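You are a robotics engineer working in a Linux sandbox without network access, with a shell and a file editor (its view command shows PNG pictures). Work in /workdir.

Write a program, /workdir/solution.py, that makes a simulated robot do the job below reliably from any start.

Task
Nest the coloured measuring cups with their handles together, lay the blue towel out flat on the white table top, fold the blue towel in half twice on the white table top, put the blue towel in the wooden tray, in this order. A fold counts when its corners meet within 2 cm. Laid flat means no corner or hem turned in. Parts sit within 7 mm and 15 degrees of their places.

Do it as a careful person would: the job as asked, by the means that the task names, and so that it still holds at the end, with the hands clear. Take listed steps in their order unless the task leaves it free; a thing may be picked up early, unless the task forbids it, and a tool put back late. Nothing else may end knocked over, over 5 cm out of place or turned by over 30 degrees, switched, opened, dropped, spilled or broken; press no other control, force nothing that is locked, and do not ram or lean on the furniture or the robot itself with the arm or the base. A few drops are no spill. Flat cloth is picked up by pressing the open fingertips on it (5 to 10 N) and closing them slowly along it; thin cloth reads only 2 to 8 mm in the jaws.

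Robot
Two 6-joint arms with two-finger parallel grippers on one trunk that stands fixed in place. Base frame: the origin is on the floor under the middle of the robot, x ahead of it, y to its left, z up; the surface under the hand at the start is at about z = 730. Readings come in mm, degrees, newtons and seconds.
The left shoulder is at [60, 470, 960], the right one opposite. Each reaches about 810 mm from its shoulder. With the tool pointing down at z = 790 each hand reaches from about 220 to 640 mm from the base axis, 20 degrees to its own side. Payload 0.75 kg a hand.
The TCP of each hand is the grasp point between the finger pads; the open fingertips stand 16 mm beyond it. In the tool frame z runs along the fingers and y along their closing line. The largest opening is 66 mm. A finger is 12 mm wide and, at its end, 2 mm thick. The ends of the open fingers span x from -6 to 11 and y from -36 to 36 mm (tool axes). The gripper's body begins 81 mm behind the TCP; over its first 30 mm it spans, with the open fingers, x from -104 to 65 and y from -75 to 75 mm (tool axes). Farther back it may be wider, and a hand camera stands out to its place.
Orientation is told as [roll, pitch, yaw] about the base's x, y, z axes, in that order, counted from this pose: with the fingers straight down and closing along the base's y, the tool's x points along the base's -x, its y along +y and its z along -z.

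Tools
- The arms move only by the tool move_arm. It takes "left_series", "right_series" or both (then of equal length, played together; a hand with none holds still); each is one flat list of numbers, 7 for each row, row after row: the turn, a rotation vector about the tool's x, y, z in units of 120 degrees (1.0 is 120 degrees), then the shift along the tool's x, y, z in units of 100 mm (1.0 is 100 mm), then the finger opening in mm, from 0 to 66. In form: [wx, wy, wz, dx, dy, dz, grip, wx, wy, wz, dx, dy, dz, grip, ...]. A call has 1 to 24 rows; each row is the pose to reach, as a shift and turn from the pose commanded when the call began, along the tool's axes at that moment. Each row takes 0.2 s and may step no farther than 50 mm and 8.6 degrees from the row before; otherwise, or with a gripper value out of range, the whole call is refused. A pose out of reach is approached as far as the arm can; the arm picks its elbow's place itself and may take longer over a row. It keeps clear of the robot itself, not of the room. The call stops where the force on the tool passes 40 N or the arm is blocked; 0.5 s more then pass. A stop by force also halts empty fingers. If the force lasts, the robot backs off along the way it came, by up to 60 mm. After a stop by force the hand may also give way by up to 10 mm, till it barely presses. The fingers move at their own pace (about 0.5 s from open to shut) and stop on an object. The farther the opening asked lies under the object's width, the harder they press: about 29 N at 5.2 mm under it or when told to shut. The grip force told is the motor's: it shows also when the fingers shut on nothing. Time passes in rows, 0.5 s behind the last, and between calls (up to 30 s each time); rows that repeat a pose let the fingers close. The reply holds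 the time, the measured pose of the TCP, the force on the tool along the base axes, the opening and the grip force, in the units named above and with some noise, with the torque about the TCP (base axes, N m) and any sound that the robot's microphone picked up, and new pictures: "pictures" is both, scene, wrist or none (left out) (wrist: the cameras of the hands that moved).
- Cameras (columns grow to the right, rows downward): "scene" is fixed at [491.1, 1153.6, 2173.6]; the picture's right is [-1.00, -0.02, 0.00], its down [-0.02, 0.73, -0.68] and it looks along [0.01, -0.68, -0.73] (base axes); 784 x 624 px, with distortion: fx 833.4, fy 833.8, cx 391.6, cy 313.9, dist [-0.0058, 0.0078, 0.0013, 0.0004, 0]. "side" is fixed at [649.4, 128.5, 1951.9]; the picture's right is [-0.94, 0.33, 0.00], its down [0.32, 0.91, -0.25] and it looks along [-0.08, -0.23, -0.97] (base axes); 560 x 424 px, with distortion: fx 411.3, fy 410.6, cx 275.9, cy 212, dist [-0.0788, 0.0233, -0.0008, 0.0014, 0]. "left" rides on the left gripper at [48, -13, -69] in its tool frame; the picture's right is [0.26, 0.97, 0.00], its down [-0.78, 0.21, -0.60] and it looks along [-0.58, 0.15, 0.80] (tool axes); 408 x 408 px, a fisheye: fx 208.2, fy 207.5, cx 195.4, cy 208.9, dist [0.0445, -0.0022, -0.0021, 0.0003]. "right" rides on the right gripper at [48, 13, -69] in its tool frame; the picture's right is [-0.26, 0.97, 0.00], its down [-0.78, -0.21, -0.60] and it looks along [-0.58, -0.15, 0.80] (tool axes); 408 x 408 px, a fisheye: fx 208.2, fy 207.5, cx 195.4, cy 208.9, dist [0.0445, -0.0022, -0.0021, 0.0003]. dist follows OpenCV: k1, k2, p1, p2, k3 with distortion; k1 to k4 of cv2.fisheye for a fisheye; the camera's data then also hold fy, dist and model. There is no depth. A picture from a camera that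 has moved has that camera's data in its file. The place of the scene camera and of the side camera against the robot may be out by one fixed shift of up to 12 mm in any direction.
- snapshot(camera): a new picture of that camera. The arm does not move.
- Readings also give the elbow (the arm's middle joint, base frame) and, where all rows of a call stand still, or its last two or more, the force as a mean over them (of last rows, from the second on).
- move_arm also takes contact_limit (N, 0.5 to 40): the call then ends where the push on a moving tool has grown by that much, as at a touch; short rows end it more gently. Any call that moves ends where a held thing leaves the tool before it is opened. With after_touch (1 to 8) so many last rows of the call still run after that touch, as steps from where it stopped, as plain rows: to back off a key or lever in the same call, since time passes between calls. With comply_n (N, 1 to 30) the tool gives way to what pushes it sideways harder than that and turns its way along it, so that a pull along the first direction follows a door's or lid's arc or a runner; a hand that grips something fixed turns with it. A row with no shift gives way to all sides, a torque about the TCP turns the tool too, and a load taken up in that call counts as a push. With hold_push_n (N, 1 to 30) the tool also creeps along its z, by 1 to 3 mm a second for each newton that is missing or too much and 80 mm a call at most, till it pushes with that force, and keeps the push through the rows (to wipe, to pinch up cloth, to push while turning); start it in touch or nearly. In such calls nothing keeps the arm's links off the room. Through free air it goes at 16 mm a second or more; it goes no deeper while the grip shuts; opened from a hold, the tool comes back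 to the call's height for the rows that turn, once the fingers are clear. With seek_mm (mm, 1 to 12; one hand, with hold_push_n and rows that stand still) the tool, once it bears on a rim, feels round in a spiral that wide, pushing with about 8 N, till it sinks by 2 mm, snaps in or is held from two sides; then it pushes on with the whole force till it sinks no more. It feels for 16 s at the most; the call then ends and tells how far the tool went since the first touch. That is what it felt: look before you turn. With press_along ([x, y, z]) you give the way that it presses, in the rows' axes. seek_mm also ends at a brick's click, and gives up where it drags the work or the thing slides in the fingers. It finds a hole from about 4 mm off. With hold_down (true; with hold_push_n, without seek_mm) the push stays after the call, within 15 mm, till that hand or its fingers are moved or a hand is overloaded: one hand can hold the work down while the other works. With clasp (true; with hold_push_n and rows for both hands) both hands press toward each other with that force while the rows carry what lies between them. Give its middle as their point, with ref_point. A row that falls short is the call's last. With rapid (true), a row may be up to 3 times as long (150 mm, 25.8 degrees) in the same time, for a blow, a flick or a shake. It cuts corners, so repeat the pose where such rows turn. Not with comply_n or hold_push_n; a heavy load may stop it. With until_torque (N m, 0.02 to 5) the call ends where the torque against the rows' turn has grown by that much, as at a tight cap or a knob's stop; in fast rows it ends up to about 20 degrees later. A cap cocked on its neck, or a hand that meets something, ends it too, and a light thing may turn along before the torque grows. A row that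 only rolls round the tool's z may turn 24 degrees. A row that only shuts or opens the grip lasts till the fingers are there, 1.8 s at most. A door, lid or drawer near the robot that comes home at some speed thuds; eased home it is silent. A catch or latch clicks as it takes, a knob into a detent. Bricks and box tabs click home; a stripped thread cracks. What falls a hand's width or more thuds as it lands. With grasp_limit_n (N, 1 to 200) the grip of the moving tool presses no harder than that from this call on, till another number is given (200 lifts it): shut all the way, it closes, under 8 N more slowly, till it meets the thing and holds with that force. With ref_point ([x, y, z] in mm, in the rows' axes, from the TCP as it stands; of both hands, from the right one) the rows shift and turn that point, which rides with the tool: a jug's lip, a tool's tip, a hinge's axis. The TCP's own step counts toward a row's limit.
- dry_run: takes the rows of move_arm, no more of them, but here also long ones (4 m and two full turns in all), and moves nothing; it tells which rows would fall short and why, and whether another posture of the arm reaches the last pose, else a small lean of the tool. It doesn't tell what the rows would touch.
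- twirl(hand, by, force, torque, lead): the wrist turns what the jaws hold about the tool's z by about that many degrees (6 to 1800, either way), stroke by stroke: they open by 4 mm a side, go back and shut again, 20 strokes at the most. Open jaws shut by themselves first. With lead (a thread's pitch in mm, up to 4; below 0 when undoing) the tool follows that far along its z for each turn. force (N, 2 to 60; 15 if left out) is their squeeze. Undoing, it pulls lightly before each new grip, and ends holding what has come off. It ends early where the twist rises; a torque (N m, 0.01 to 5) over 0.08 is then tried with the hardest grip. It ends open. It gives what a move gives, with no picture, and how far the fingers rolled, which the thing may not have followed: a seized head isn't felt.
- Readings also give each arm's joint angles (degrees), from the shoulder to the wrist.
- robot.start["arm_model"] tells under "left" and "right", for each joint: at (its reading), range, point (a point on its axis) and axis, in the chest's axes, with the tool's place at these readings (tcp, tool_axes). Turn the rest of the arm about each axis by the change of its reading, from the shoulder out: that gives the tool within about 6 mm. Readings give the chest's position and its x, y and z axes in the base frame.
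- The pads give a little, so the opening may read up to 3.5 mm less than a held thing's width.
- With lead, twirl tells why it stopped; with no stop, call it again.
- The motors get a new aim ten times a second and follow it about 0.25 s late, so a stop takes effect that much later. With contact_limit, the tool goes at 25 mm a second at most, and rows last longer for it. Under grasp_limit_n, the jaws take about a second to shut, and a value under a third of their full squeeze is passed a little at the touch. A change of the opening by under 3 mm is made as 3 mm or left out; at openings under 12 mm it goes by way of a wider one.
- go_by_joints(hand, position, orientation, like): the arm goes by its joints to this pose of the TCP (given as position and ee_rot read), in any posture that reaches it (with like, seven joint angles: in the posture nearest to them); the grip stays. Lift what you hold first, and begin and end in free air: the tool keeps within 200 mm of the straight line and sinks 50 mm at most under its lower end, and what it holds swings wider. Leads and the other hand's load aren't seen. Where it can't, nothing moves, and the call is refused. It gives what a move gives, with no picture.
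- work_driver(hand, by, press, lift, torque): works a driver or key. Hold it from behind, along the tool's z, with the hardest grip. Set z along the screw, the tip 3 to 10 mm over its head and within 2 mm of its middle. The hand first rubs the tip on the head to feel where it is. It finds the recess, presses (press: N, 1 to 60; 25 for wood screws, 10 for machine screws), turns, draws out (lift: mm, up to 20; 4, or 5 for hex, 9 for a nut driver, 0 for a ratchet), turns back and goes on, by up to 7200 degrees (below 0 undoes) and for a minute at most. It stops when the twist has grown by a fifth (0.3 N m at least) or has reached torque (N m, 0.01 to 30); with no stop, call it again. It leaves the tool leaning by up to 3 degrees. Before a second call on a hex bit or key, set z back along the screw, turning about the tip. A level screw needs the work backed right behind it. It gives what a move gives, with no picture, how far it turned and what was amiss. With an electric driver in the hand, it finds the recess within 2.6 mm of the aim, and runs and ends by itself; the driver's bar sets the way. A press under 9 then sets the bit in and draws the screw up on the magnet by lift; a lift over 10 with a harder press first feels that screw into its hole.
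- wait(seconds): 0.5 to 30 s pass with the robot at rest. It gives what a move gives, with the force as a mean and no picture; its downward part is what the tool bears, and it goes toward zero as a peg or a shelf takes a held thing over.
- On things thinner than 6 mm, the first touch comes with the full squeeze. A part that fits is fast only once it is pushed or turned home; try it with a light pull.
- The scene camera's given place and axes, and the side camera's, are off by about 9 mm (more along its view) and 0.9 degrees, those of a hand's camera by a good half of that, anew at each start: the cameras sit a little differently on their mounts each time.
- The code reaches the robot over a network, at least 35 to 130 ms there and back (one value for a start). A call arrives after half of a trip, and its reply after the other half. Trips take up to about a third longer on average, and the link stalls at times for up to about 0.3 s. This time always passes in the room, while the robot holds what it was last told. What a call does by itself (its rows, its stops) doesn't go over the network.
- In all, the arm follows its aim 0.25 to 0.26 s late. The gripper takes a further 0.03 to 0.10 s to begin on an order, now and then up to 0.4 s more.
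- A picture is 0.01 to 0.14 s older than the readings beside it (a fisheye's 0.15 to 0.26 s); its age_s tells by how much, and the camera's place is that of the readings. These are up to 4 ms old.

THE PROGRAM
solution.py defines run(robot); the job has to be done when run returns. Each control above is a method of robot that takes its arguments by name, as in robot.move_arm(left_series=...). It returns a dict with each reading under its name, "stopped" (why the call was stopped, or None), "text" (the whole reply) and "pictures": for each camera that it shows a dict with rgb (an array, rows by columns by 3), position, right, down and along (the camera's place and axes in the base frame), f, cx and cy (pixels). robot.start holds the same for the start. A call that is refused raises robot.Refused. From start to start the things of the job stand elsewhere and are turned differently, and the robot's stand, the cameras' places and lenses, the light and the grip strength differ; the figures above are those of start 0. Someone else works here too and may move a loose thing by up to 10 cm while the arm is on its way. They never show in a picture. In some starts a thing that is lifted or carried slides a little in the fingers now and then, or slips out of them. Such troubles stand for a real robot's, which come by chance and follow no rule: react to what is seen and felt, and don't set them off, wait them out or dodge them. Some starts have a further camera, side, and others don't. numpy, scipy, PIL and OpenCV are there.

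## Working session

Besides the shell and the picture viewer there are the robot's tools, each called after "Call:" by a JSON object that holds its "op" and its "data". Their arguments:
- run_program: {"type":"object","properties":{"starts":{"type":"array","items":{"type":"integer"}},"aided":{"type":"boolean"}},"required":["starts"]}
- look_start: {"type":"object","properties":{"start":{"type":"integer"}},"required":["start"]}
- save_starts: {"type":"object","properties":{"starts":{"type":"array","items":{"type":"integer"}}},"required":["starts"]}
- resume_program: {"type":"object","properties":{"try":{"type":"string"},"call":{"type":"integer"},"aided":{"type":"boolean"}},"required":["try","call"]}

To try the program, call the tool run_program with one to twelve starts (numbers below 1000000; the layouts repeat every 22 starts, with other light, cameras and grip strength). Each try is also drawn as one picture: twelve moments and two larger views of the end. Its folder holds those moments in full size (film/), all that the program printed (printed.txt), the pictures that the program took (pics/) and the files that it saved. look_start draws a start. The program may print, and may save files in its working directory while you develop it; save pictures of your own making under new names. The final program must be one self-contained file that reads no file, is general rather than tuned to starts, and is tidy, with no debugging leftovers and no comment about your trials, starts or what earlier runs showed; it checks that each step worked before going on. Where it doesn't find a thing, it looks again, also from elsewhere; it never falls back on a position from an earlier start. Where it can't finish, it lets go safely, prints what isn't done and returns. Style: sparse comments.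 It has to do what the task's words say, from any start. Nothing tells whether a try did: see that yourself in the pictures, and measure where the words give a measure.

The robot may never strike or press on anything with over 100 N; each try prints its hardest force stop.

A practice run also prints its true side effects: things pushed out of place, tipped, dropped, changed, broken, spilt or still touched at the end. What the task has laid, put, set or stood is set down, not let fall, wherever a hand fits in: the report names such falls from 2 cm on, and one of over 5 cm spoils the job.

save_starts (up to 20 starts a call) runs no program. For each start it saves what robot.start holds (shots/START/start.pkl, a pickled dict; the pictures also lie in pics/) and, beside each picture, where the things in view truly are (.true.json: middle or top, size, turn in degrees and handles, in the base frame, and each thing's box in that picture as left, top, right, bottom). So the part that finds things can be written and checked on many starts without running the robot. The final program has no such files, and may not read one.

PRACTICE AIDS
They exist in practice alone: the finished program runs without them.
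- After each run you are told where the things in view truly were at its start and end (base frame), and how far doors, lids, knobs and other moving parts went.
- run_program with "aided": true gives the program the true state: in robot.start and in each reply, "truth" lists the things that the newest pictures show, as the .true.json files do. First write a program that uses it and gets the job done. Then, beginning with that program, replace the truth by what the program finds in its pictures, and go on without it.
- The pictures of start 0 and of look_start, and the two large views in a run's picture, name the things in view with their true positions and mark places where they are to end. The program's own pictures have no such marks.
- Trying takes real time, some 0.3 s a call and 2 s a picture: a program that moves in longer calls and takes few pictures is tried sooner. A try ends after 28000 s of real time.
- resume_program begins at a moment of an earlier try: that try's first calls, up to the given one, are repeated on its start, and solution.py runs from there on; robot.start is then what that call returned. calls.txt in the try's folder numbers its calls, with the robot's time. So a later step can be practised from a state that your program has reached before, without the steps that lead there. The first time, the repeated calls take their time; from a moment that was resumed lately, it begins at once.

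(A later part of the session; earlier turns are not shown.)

View /workdir/tmp/ov0.png

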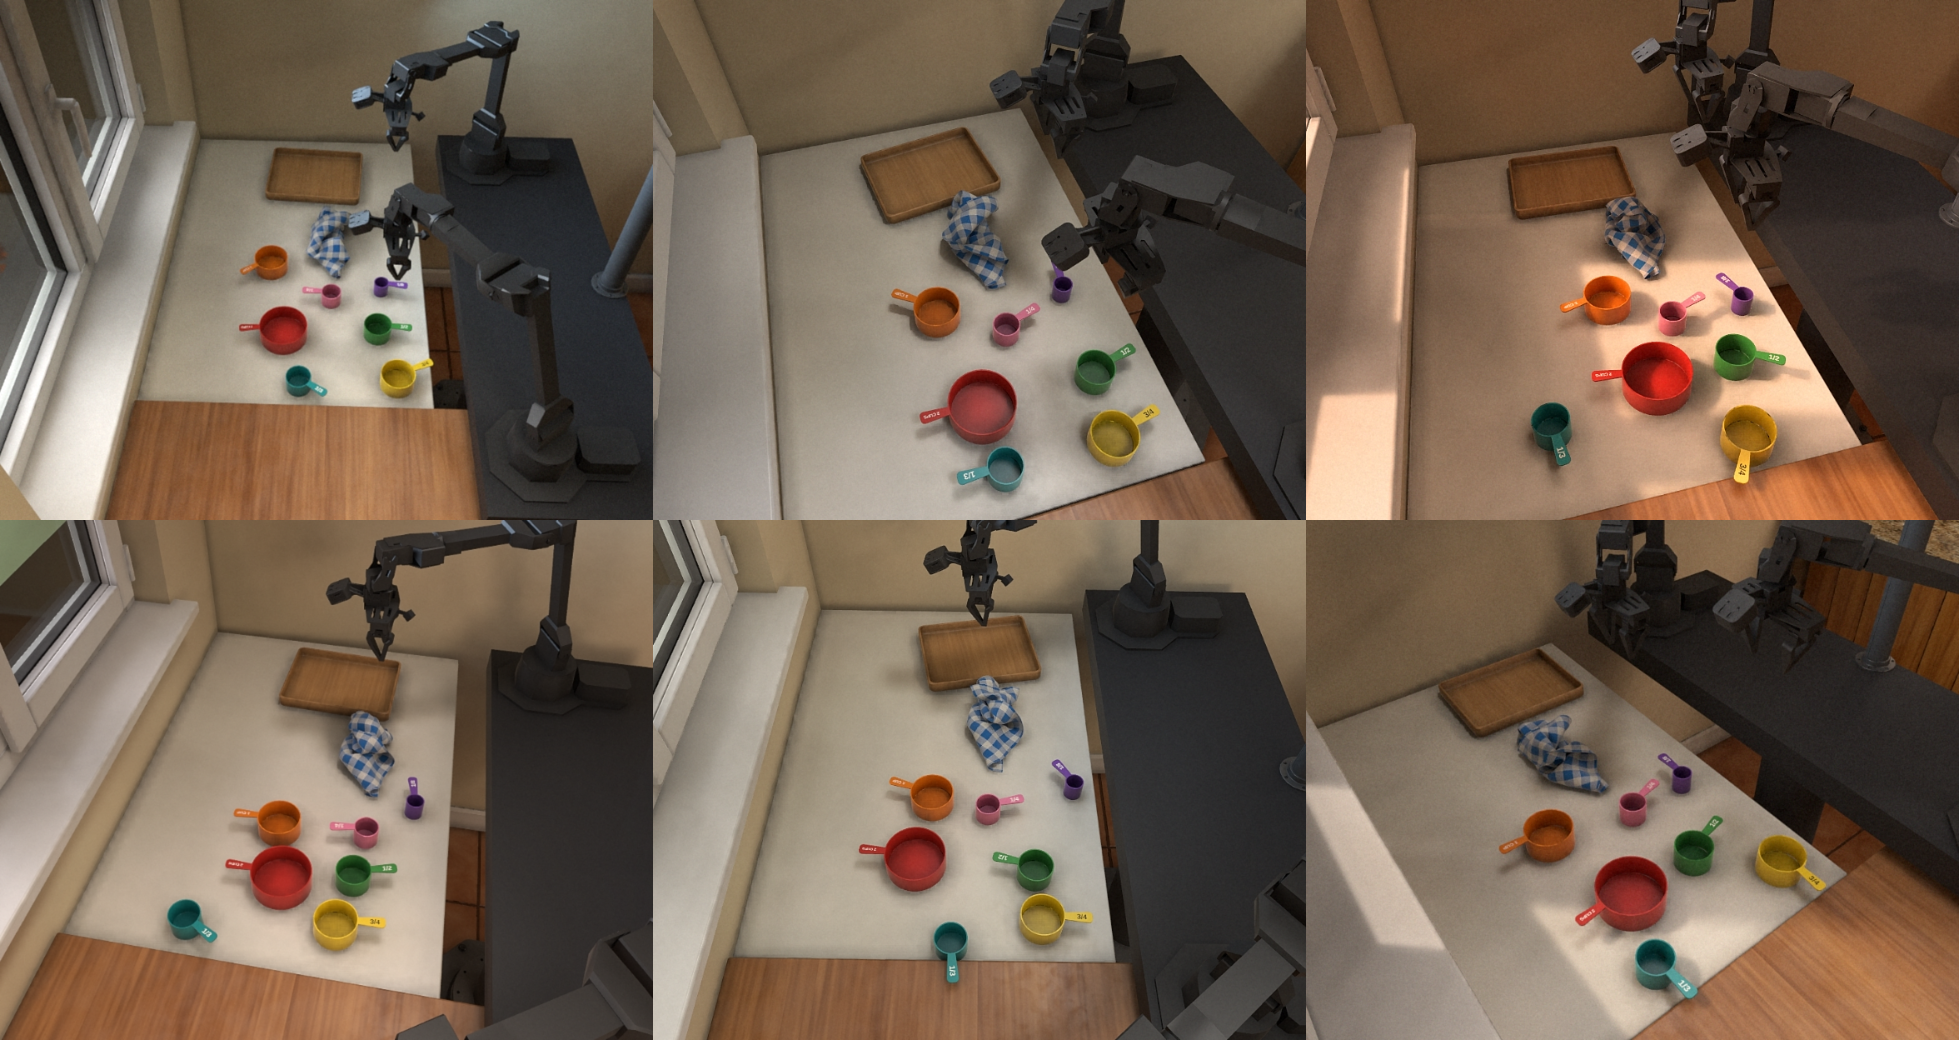

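View /workdir/tmp/ov1.png

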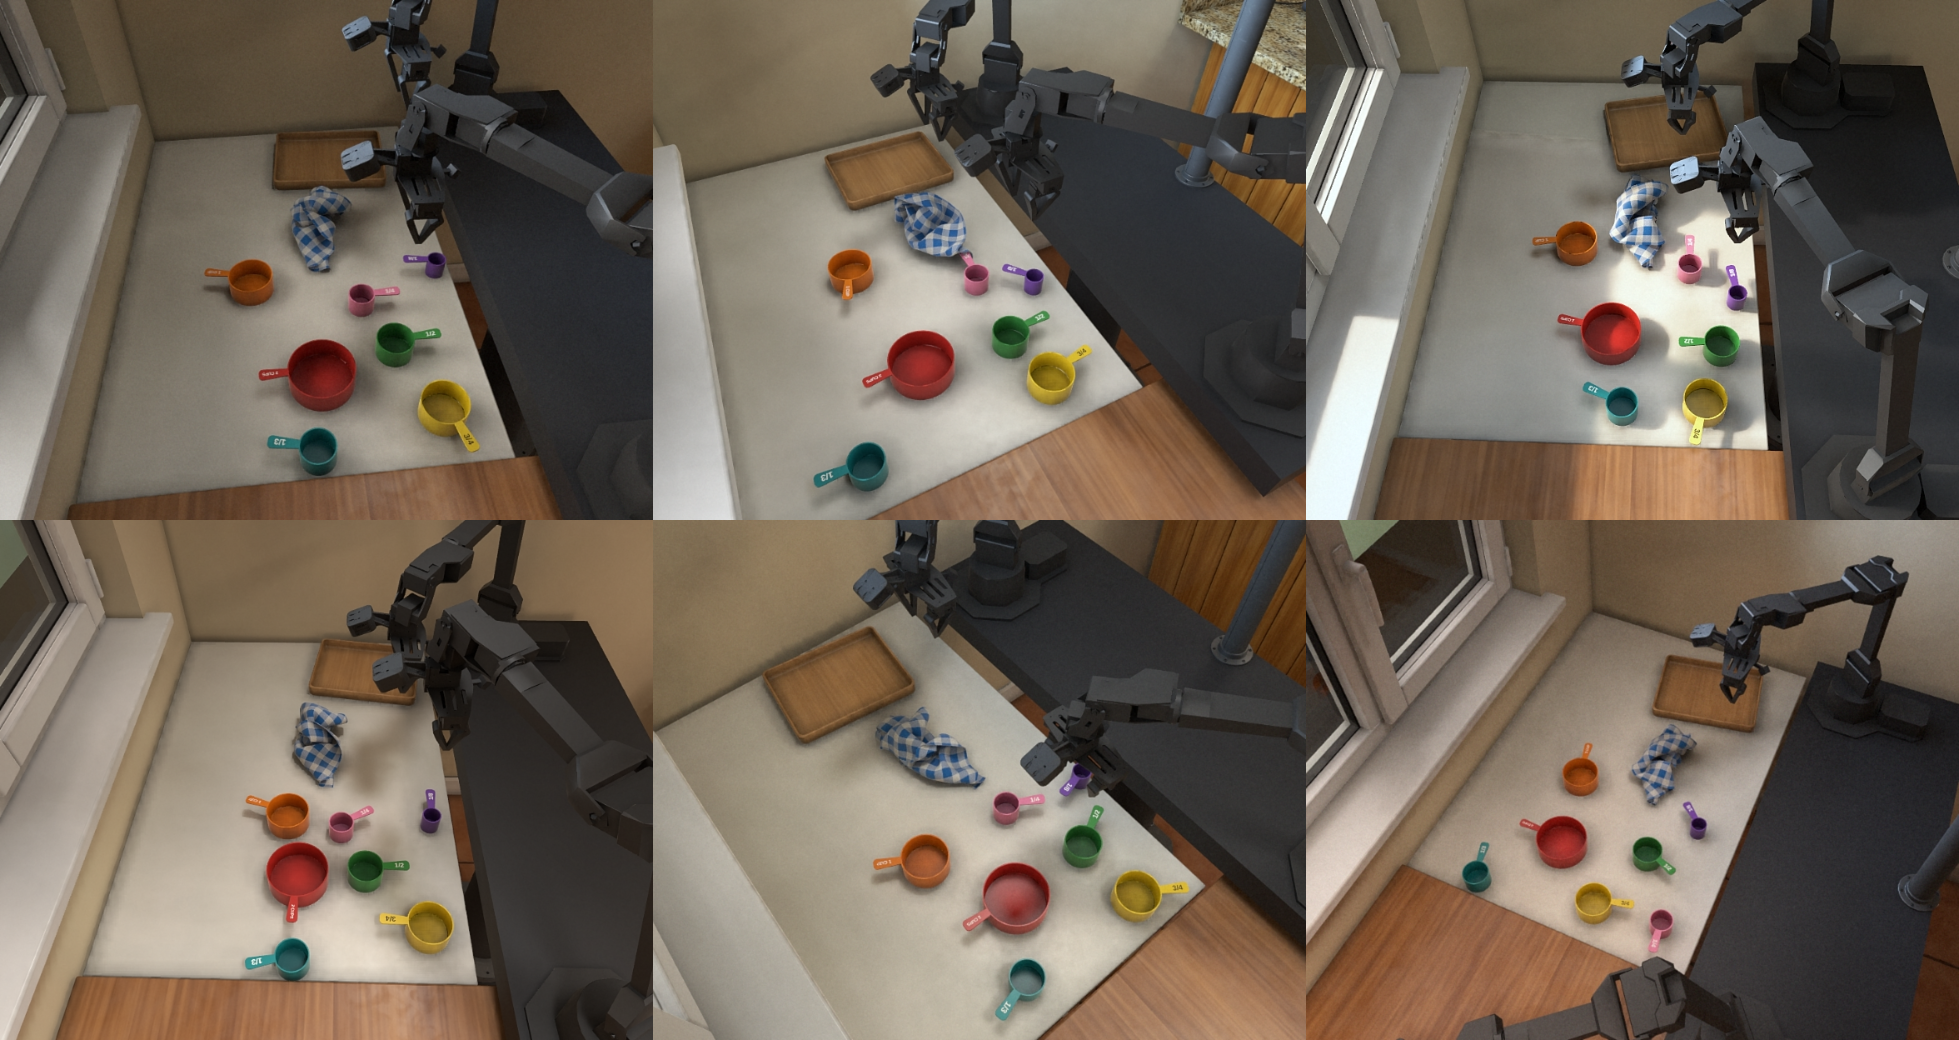

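View /workdir/tmp/ov2.png

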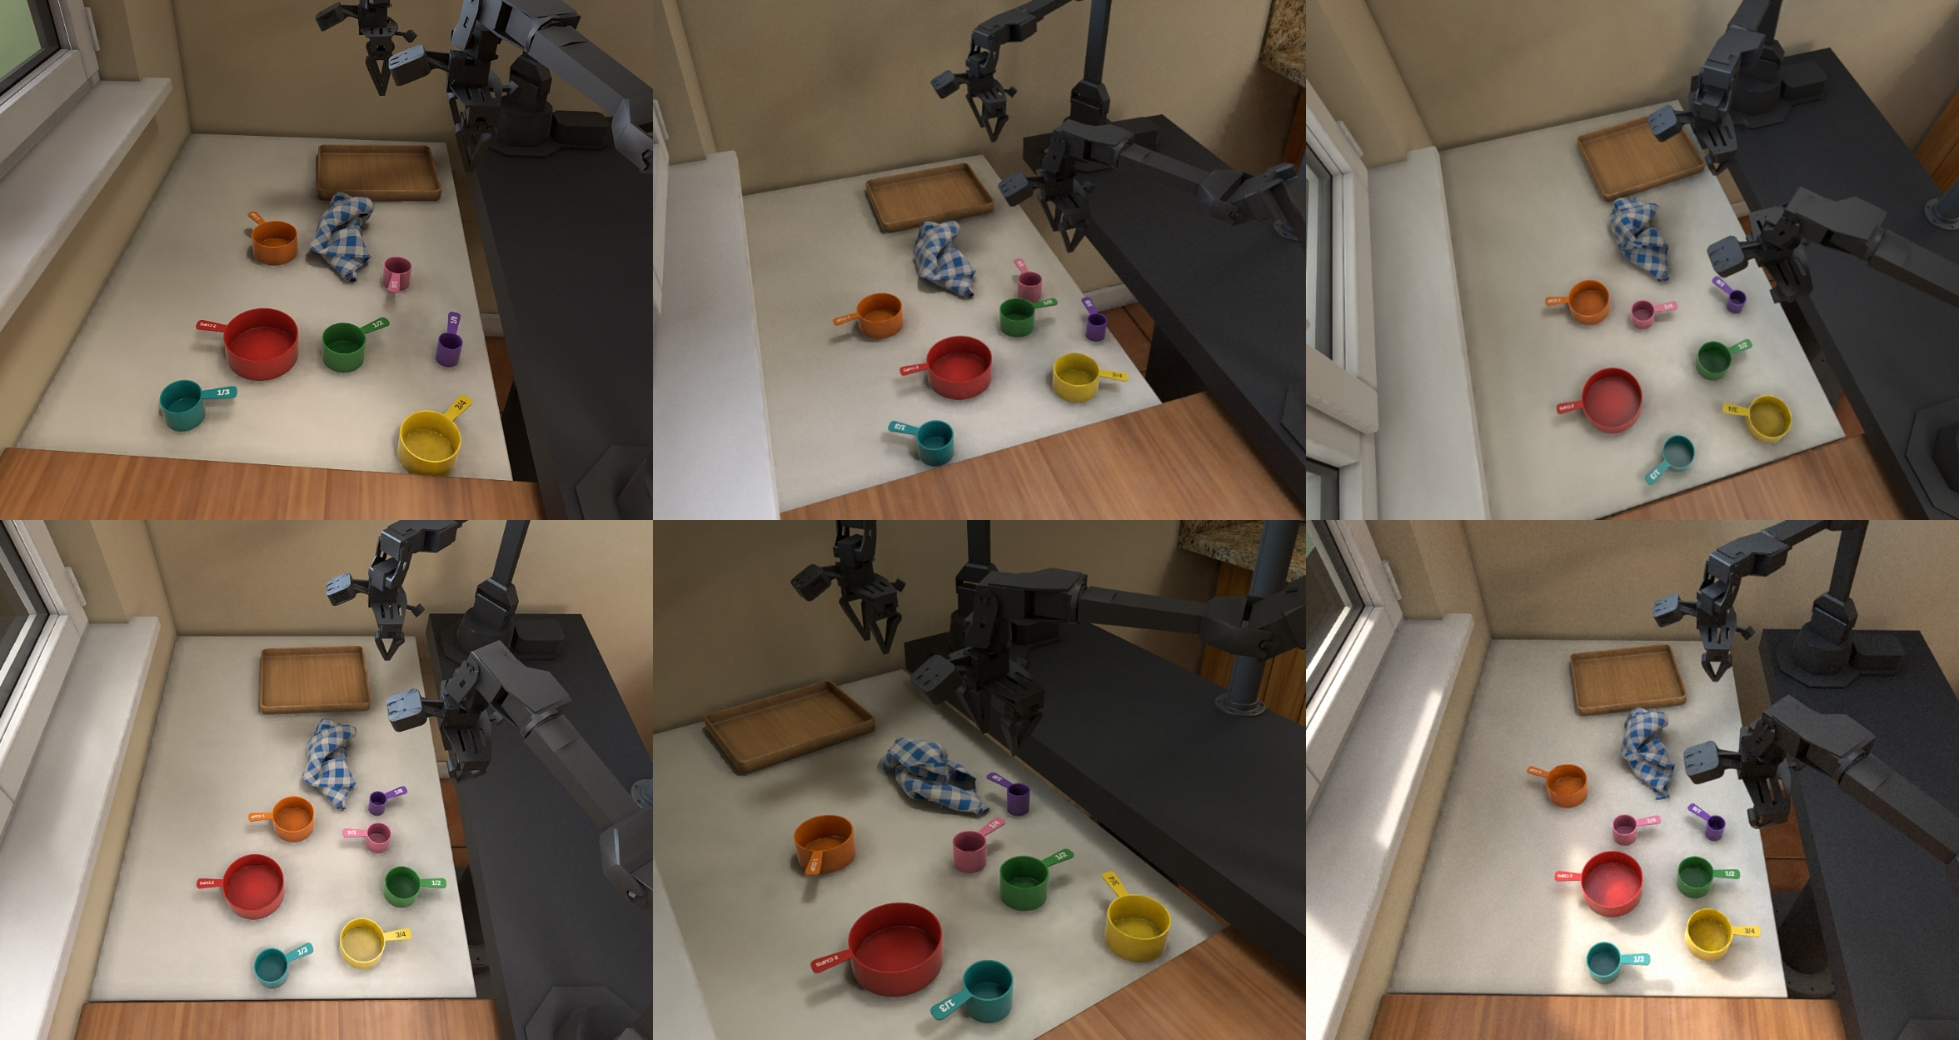

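```bash
cd /workdir; cat > tmp/zoom.py <<'E'
import pickle, json, numpy as np, cv2
ims=[]
for s in [1,2,7,10,12,16,19,21]:
    d=pickle.load(open(f'shots/{s}/start.pkl','rb'))
    t=json.load(open(f'shots/{s}/pics/000_scene.true.json'))['things']
    o=[o for o in t if 'towel' in o['name']][0]
    b=o['box']; cx,cy=(b[0]+b[2])//2,(b[1]+b[3])//2
    im=d['pictures']['scene']['rgb'][cy-80:cy+80,cx-80:cx+80]
    ims.append(cv2.resize(im,(480,480),interpolation=cv2.INTER_CUBIC))
cv2.imwrite('tmp/z.png',np.vstack([np.hstack(ims[:4]),np.hstack(ims[4:])])[...,::-1])
d=pickle.load(open(f'shots/16/start.pkl','rb'))
im=d['pictures']['scene']['rgb'][260:624,140:680].astype(float)*1.6
cv2.imwrite('tmp/z2.png',cv2.resize(np.clip(im,0,255).astype(np.uint8),None,fx=3,fy=3,interpolation=cv2.INTER_CUBIC)[...,::-1])
ims=[]
for s in [1,2,7,10,12,16,19,21,13,18]:
    d=pickle.load(open(f'shots/{s}/start.pkl','rb'))
    ims.append(np.vstack([d['pictures'][c]['rgb'] for c in('left','right')]))
cv2.imwrite('tmp/z3.png',np.vstack([np.hstack(ims[:5]),np.hstack(ims[5:])])[...,::-1])
E
python3 tmp/zoom.py
```

```text
(no output)
```

View /workdir/tmp/z.png

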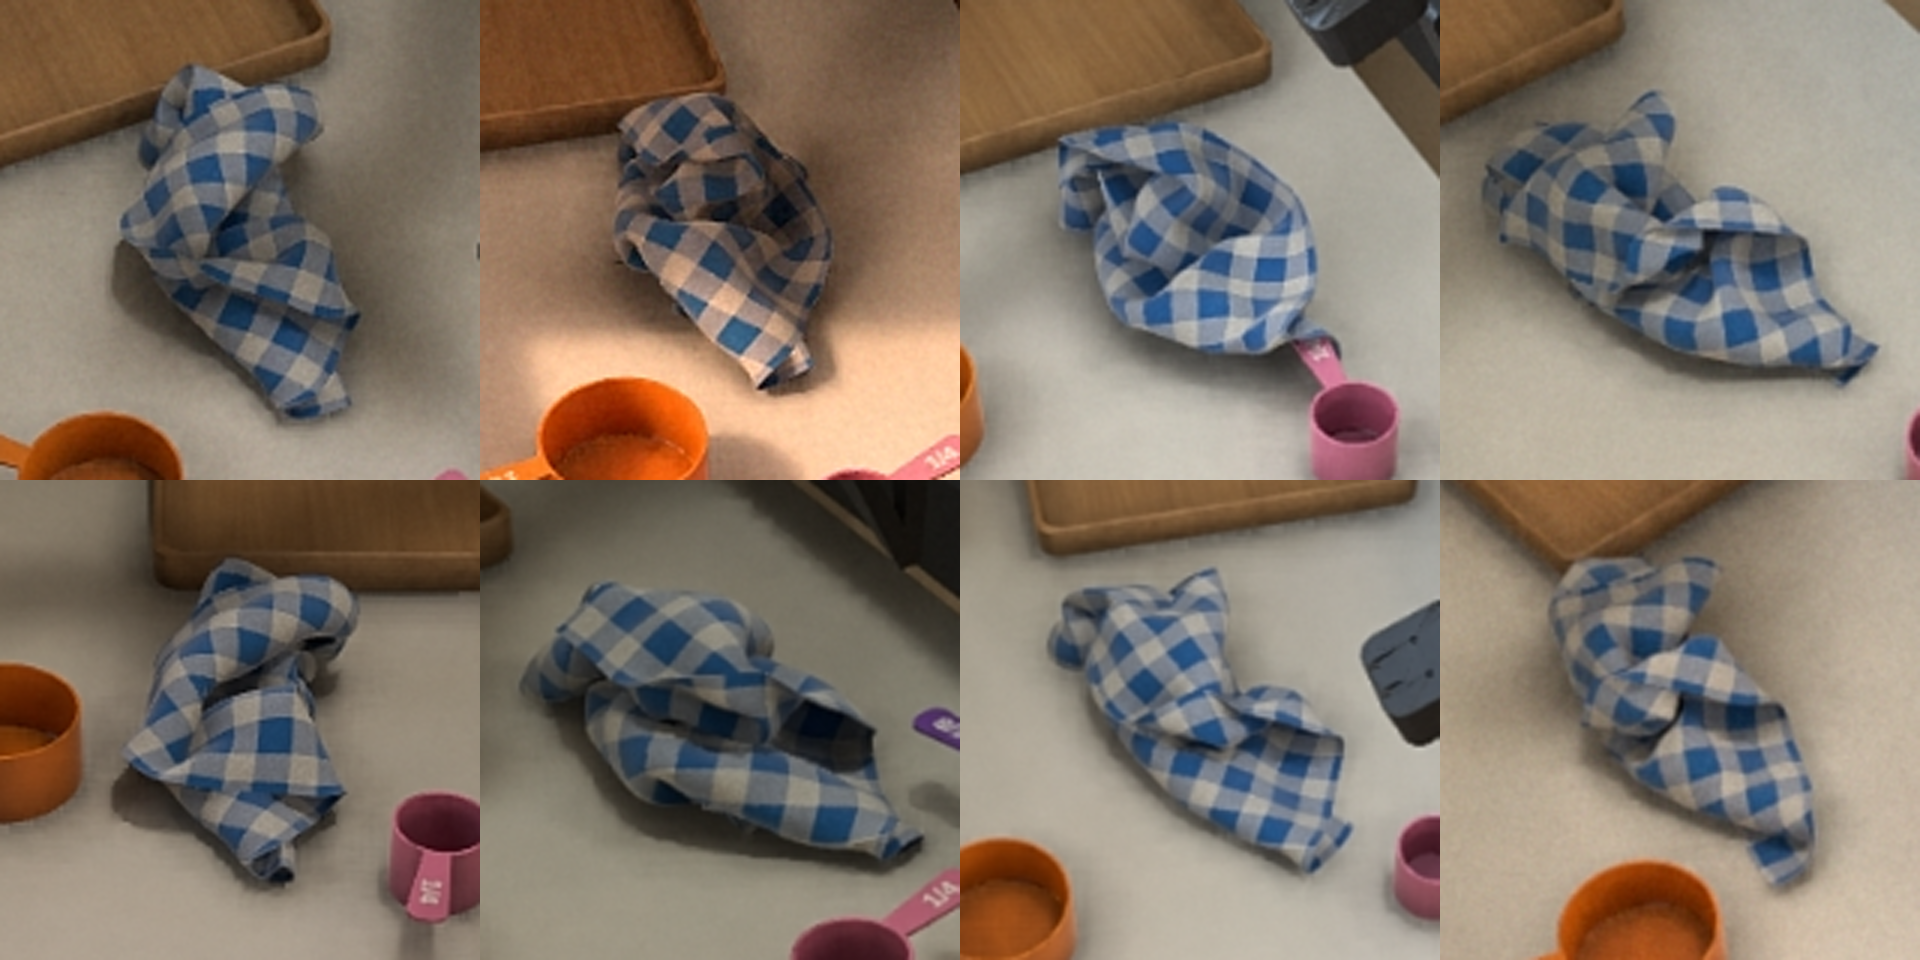

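View /workdir/tmp/z2.png

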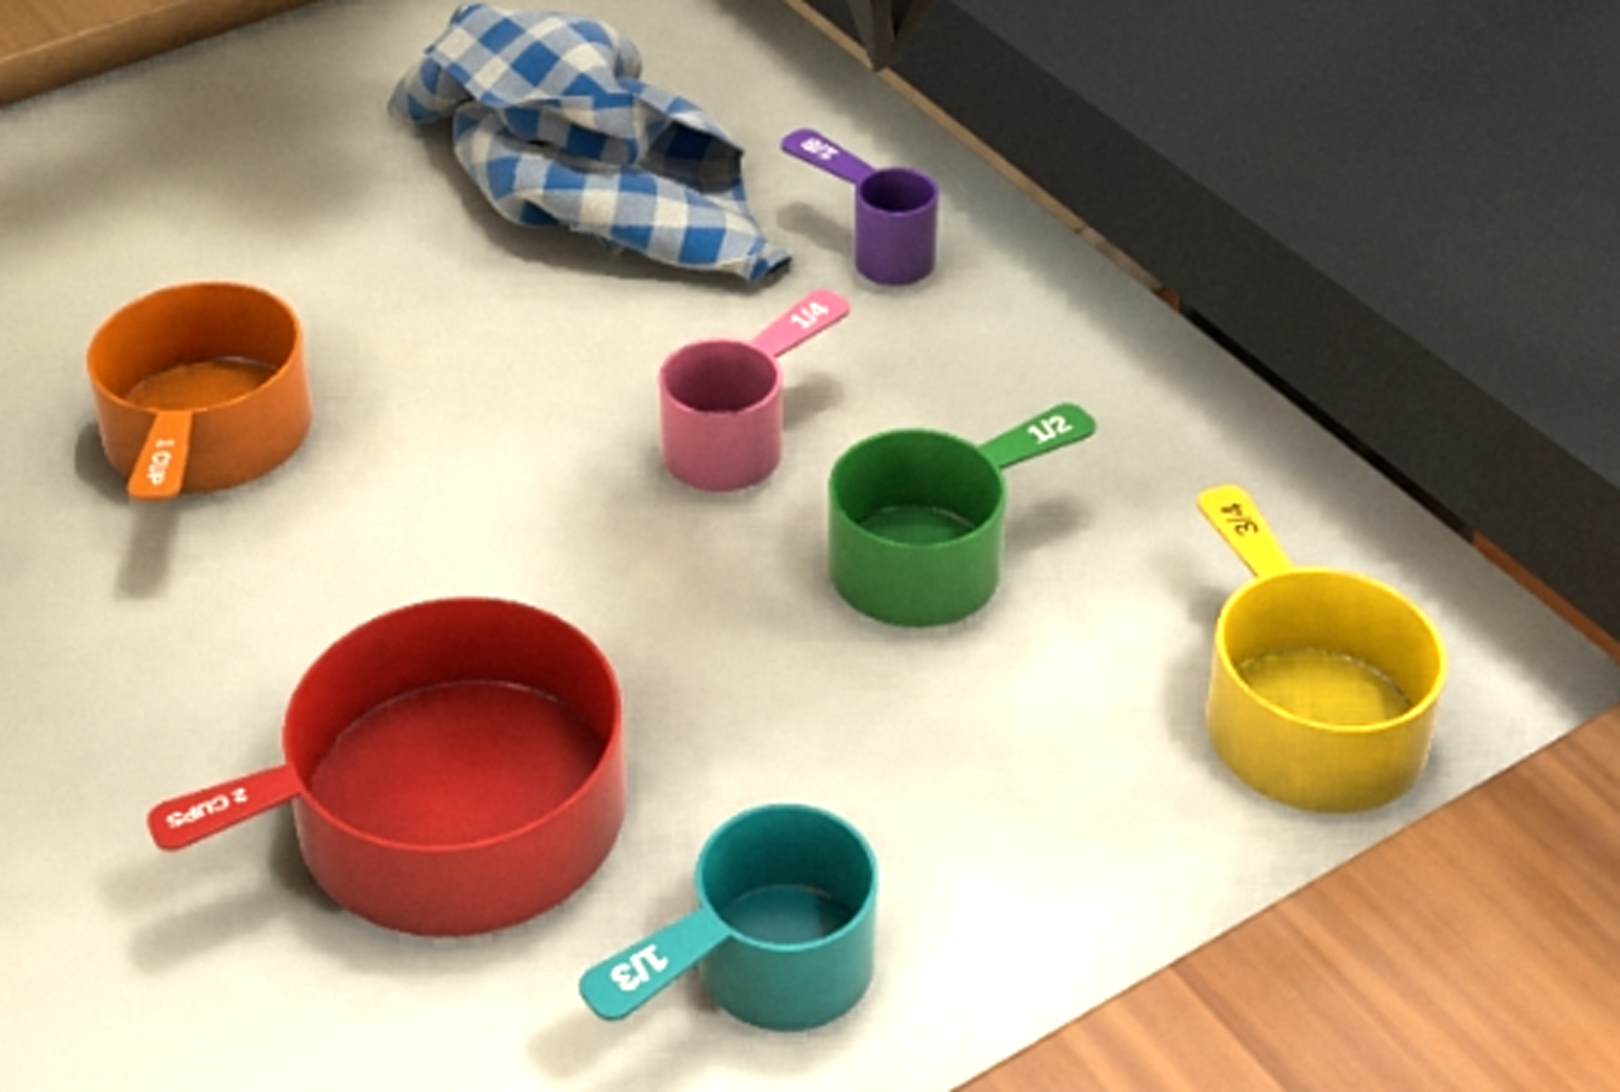

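View /workdir/tmp/z3.png

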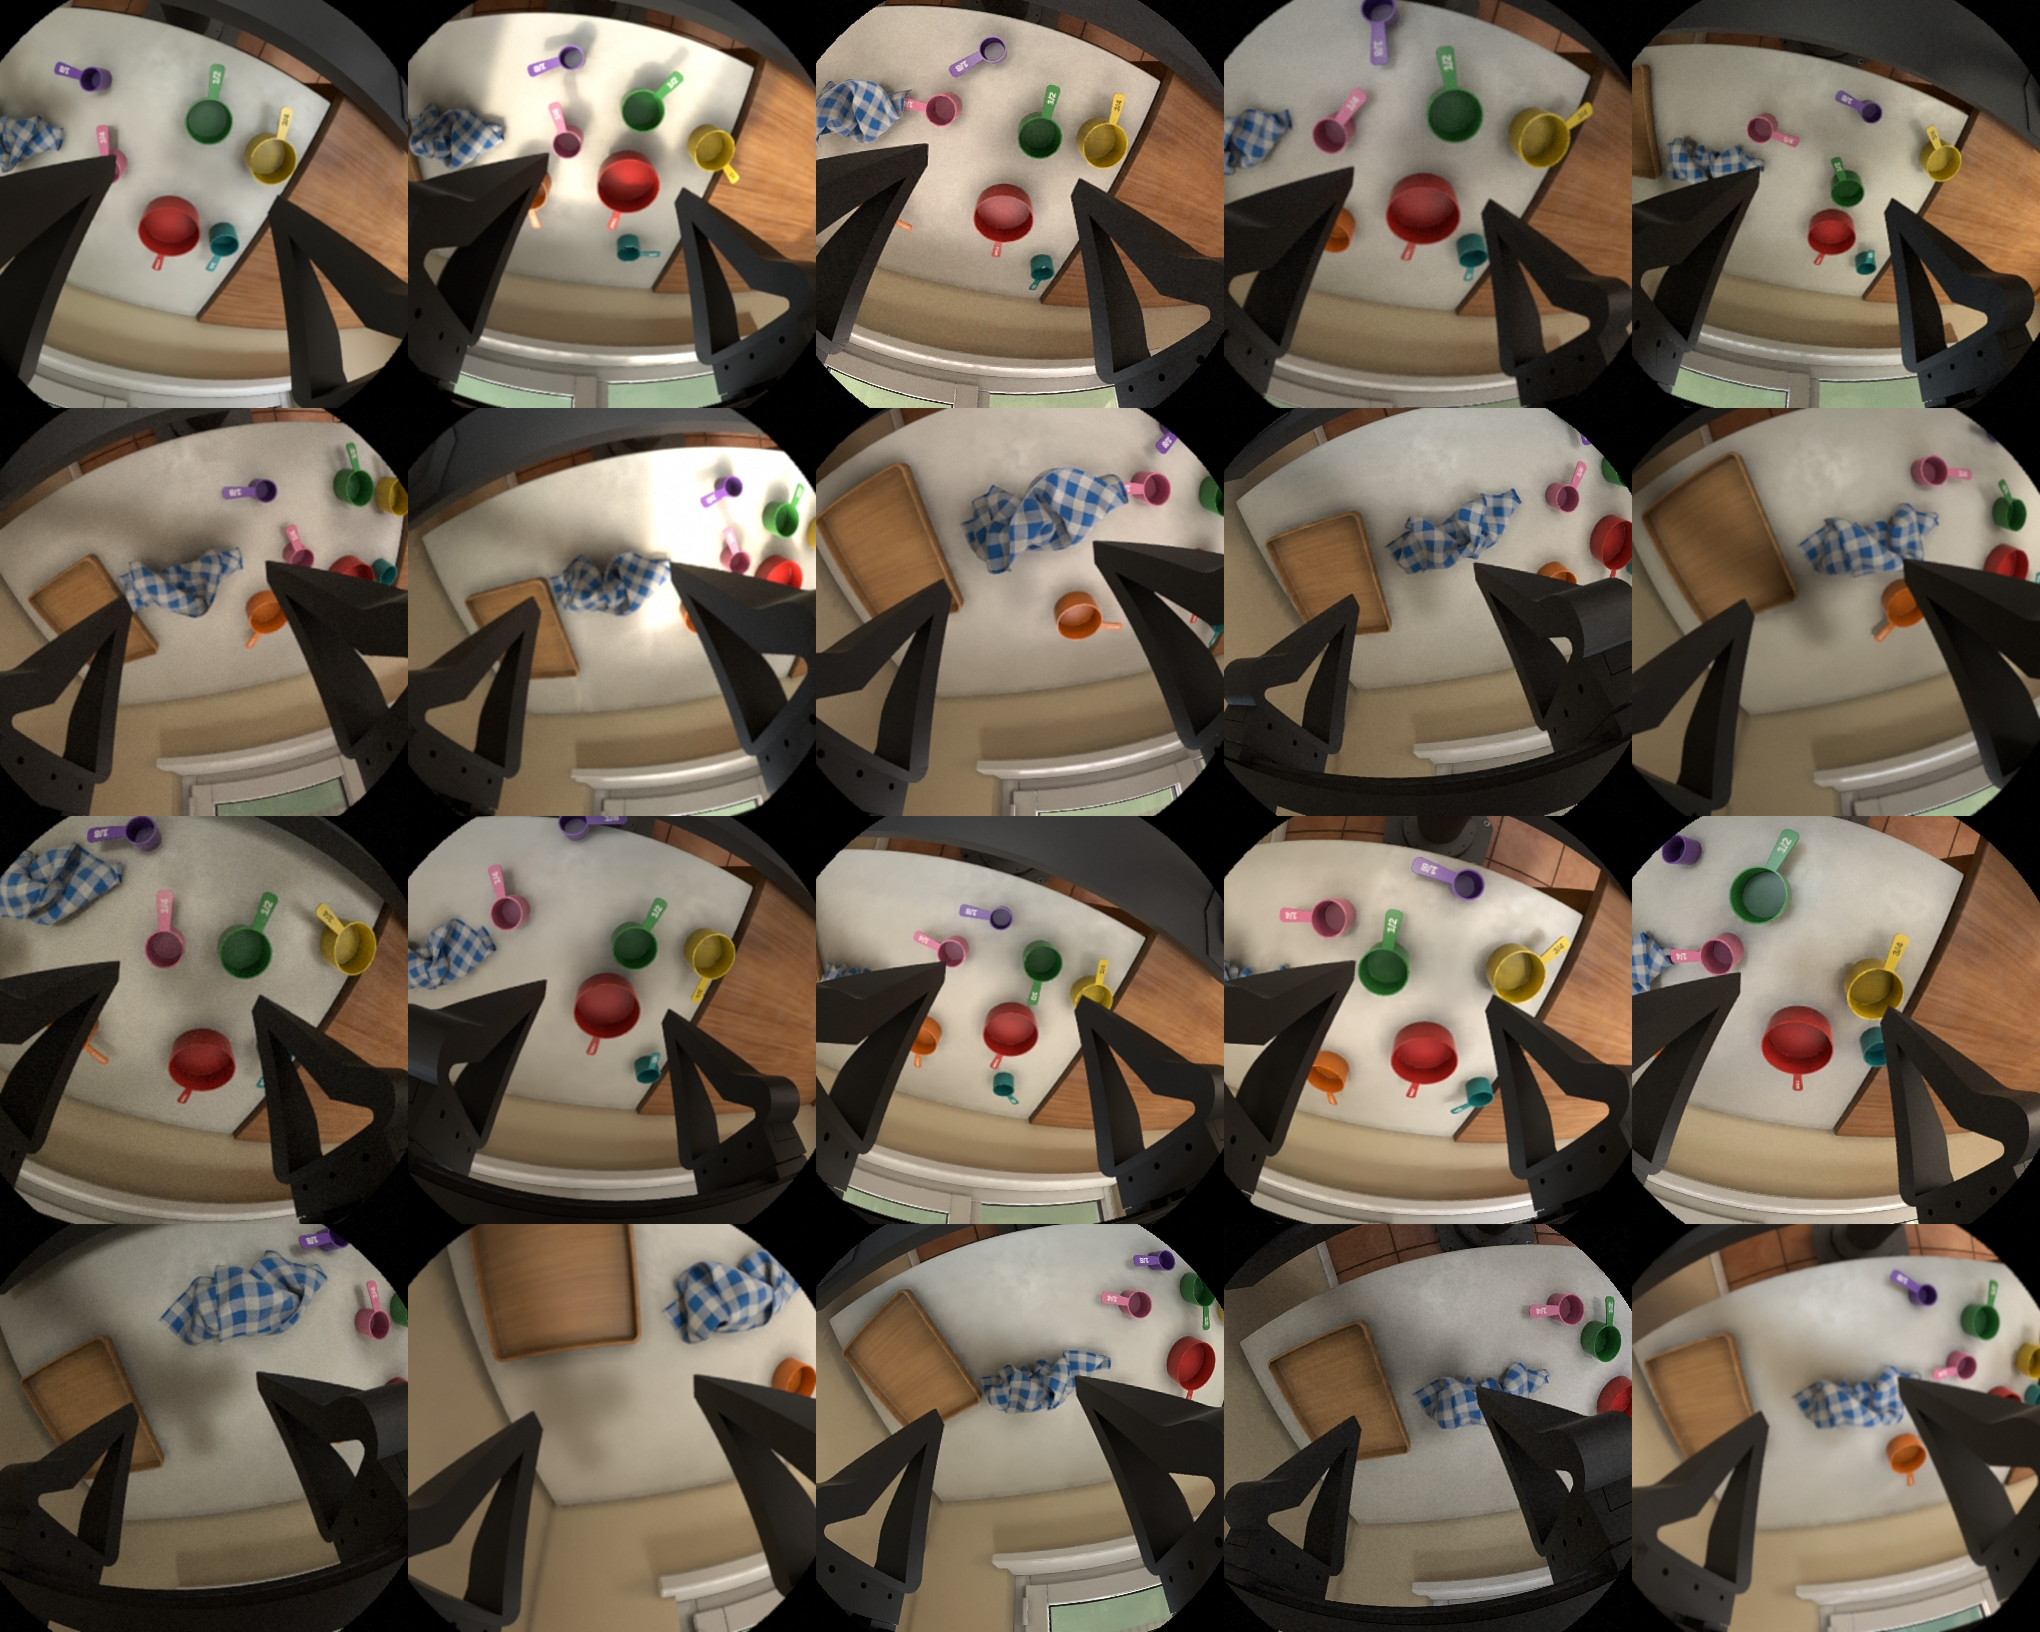

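```bash
mkdir -p /workdir/dev && cd /workdir && cat > dev/base0.py <<'E'
import math, time, pickle
import numpy as np, cv2
from scipy.spatial.transform import Rotation as Rot
DOWN = np.diag([-1.0, 1.0, -1.0])
def rot_of(rpy): return Rot.from_euler('xyz', rpy, degrees=True).as_matrix() @ DOWN
def rpy_of(R): return Rot.from_matrix(R @ DOWN).as_euler('xyz', degrees=True)
LOG=[]
class Rig:
    def __init__(s, robot):
        s.robot=robot; s.r=robot.start
        s.cmd={h:(np.array(s.r[h+'_position']),rot_of(s.r[h+'_ee_rot'])) for h in('left','right')}
        s.grip={h:s.r[h+'_width'] for h in('left','right')}
    def note(s,tag,r):
        s.r=r
        LOG.append(dict(tag=tag,cmd={h:(p.copy(),R.copy()) for h,(p,R) in s.cmd.items()},r=r))
    def joints(s,h,p,rpy):
        r=s.robot.go_by_joints(hand=h,position=list(map(float,p)),orientation=list(map(float,rpy)))
        s.cmd[h]=(np.array(p,float),rot_of(rpy)); s.note('joints',r); return r
    def go(s,h,p,rpy=None,grip=None,step=30,hold=0,tag='go',**kw):
        p0,R0=s.cmd[h]; p=np.array(p,float); R=R0 if rpy is None else rot_of(rpy)
        if grip is not None: s.grip[h]=grip
        w=Rot.from_matrix(R0.T@R).as_rotvec(degrees=True); d=R0.T@(p-p0)
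        n=max(1,math.ceil(np.linalg.norm(d)/step),math.ceil(np.linalg.norm(w)/7))
        rows=[]
        for k in list(range(1,n+1))+[n]*hold: rows+=[*(w*k/n/120),*(d*k/n/100),s.grip[h]]
        r=s.robot.move_arm(**{h+'_series':[float(x) for x in rows]},**kw)
        s.cmd[h]=(p,R); s.note(tag,r)
        print(tag,h,'t',r['t'],'cmd',p.round(1),'err',(np.array(r[h+'_position'])-p).round(1),Rot.from_matrix(rot_of(r[h+'_ee_rot'])@R.T).as_rotvec(degrees=True).round(1),'F',r[h+'_ft_force'],'w',r[h+'_width'],'q',r[h+'_joint angles'],r['stopped'])
        return r
def save(): pickle.dump(LOG,open('log.pkl','wb'))
E
cat dev/base0.py > solution.py; cat >> solution.py <<'E'
def run(robot):
    import os
    print(os.getcwd(), [m for m in dir(robot) if not m.startswith('_')])
    g=Rig(robot); g.note('start',robot.start)
    t=time.time()
    r=robot.wait(seconds=1); print(r['text']); g.note('wait',r)
    r=g.joints('left',[420,170,900],[0,0,0]); print(r['text'])
    r=g.joints('right',[400,-250,950],[0,0,0]); print(r['text'])
    r=g.go('left',[420,170,880],pictures='both'); print(r['text']); print(r.keys(), r['pictures'].keys())
    p=np.array([420,170,880.])
    for ax in range(3):
        for d in [2]*6+[-2]*10+[2]*4:
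            p[ax]+=d; g.go('left',p,tag=f'step{ax}')
    print('real',time.time()-t)
    for P,rpy in [([420,170,950],[0,0,0]),([420,170,850],[0,0,0]),([520,170,850],[0,0,0]),([520,170,850],[0,0,-45]),([520,170,850],[0,0,-90]),([450,100,850],[0,0,-90]),([450,100,850],[0,0,0]),([350,100,850],[0,0,0]),([350,100,850],[0,0,45]),([350,200,850],[0,0,45]),([350,200,850],[0,0,-45]),([300,200,850],[0,0,-100]),([350,50,850],[0,0,-60]),([450,50,900],[-20,-20,-45])]:
        g.go('left',P,rpy,hold=2,pictures='wrist',tag='view')
    r=robot.dry_run(left_series=[0,0,0,-3,0,0,66]); print(r)
    r=robot.snapshot(camera='scene'); print(r['text'], r.keys())
    print('real',time.time()-t)
    save()
E
```

```text
(no output)
```

Call:
{"op": "run_program", "data": {"starts": [0], "aided": true}}

```text
start 0: the program ran to its end; ended at 89 s after 80 calls; force stops 0; side effects: none; picture: runs/003_start0/film.png
truly, at the start (base frame, mm): plastic measure middle [636.0, 111.0, 753.0], turned 6.0 degrees; plastic measure middle [681.0, -105.0, 753.0], turned 37.0 degrees; plastic measure middle [308.0, 231.0, 753.0], turned -155.0 degrees; plastic measure middle [350.0, 98.0, 752.0], turned 174.0 degrees; plastic measure middle [545.0, 270.0, 752.0], turned 146.0 degrees; plastic measure middle [519.0, -9.0, 752.0], turned -3.0 degrees; plastic measure middle [337.0, -41.0, 751.0], turned 172.0 degrees; blue towel middle [505.0, -223.0, 758.0], its own corners [[544.0, -225.0, 731.0], [477.0, -349.0, 731.0], [553.0, -265.0, 731.0], [487.0, -93.0, 731.0]], 18% lying open; white table top top [595.0, -190.0, 730.0], turned 90.0 degrees; wooden tray top [555.0, -499.0, 736.0], turned -93.0 degrees
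truly, at the end (base frame, mm): plastic measure middle [636.0, 111.0, 753.0], turned 6.0 degrees; plastic measure middle [681.0, -105.0, 753.0], turned 37.0 degrees; plastic measure middle [308.0, 231.0, 753.0], turned -155.0 degrees; plastic measure middle [350.0, 98.0, 752.0], turned 174.0 degrees; plastic measure middle [545.0, 270.0, 752.0], turned 146.0 degrees; plastic measure middle [519.0, -9.0, 752.0], turned -3.0 degrees; plastic measure middle [337.0, -41.0, 751.0], turned 172.0 degrees; blue towel middle [505.0, -223.0, 758.0], its own corners [[544.0, -225.0, 731.0], [477.0, -349.0, 731.0], [553.0, -265.0, 731.0], [487.0, -93.0, 731.0]], 18% lying open; white table top top [595.0, -190.0, 730.0], turned 90.0 degrees; wooden tray top [555.0, -499.0, 736.0], turned -93.0 degrees; wooden tray middle [555.0, -499.0, 745.0], turned -93.0 degrees
 [2.7, -2.3, -3.3] w 66.0 q [48.3, 15.6, 0.0, 115.0, -0.2, 51.4, -51.4] None
view left t 86.8 cmd [350.  50. 850.] err [-0.7  4.  -7.3] [ 0.8  0.4 -0.1] F [-4.9, 7.0, -0.8] w 66.0 q [55.2, 38.4, 0.0, 74.3, -0.1, 68.2, -4.9] None
view left t 88.9 cmd [450.  50. 900.] err [ -4.9   4.2 -25.2] [ 2.   2.  -0.1] F [-1.8, 0.4, -2.0] w 66.0 q [39.8, 38.1, 0.0, 72.4, 25.9, 57.1, -20.3] None
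{'stopped': None, 'text': 'left hand would fall short: row 1 (row 1: the arm is stretched; short by 218.0 mm and 0.0 degrees; no clear posture reaches the last pose from here)', 'left hand would fall short': 'row 1 (row 1: the arm is stretched; short by 218.0 mm and 0.0 degrees; no clear posture reaches the last pose from here)', 'truth': [{'name': 'plastic measure', 'centre': [636.0, 111.0, 753.0], 'size': [170.0, 120.0, 47.0], 'yaw': 6.0, 'tilt': 0, 'foot_top_z': [730.0, 777.0]}, {'name': 'plastic measure', 'centre': [681.0, -105.0, 753.0], 'size': [140.0, 90.0, 46.0], 'yaw': 37.0, 'tilt': 0, 'foot_top_z': [730.0, 776.0]}, {'name': 'plastic measure', 'centre': [308.0, 231.0, 753.0], 'size': [132.0, 82.0, 45.0], 'yaw': -155.0, 'tilt': 0, 'foot_top_z': [730.0, 775.0]}, {'name': 'plastic measure', 'centre': [350.0, 98.0, 752.0], 'size': [120.0, 70.0, 45.0], 'yaw': 174.0, 'tilt': 0, 'foot_top_z': [730.0, 775.0]}, {'name': 'plastic measure', 'centre': [545.0, 270.0, 752.0], 'size': [111.0, 61.0, 44.0], 'yaw': 146.0, 'tilt': 0, 'foot_top_z': [730.0, 774.0]}, {'name': 'plastic measure', 'centre': [519.0, -9.0, 752.0], 'size': [102.0, 52.0, 43.0], 'yaw': -3.0, 'tilt': 0, 'foot_top_z': [730.0, 773.0]}, {'name': 'plastic measure', 'centre': [337.0, -41.0, 751.0], 'size': [89.0, 39.0, 42.0], 'yaw': 172.0, 'tilt': 0, 'foot_top_z': [730.0, 772.0]}, {'name': 'blue towel', 'centre': [505.0, -223.0, 758.0], 'corners': [[477.0, -349.0, 731.0], [528.0, -333.0, 731.0], [562.0, -145.0, 766.0], [470.0, -89.0, 731.0]], 'top_z': 810.0, 'own_corners': [[544.0, -225.0, 731.0], [477.0, -349.0, 731.0], [553.0, -265.0, 731.0], [487.0, -93.0, 731.0]], 'lies_open': 0.18}, {'name': 'white table top', 'top': [595.0, -190.0, 730.0], 'size': [980.0, 680.0], 'yaw': 90.0}, {'name': 'wooden tray', 'top':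 [555.0, -499.0, 736.0], 'size': [213.0, 273.0], 'yaw': -93.0}, {'name': 'wooden tray', 'centre': [555.0, -499.0, 745.0], 'size': [225.0, 285.0, 30.0], 'yaw': -93.0, 'tilt': 0, 'foot_top_z': [730.0, 760.0]}], 'pictures': {}}
taken dict_keys(['stopped', 'text', 'taken', 'truth', 'pictures'])
real 72.90758275985718
```

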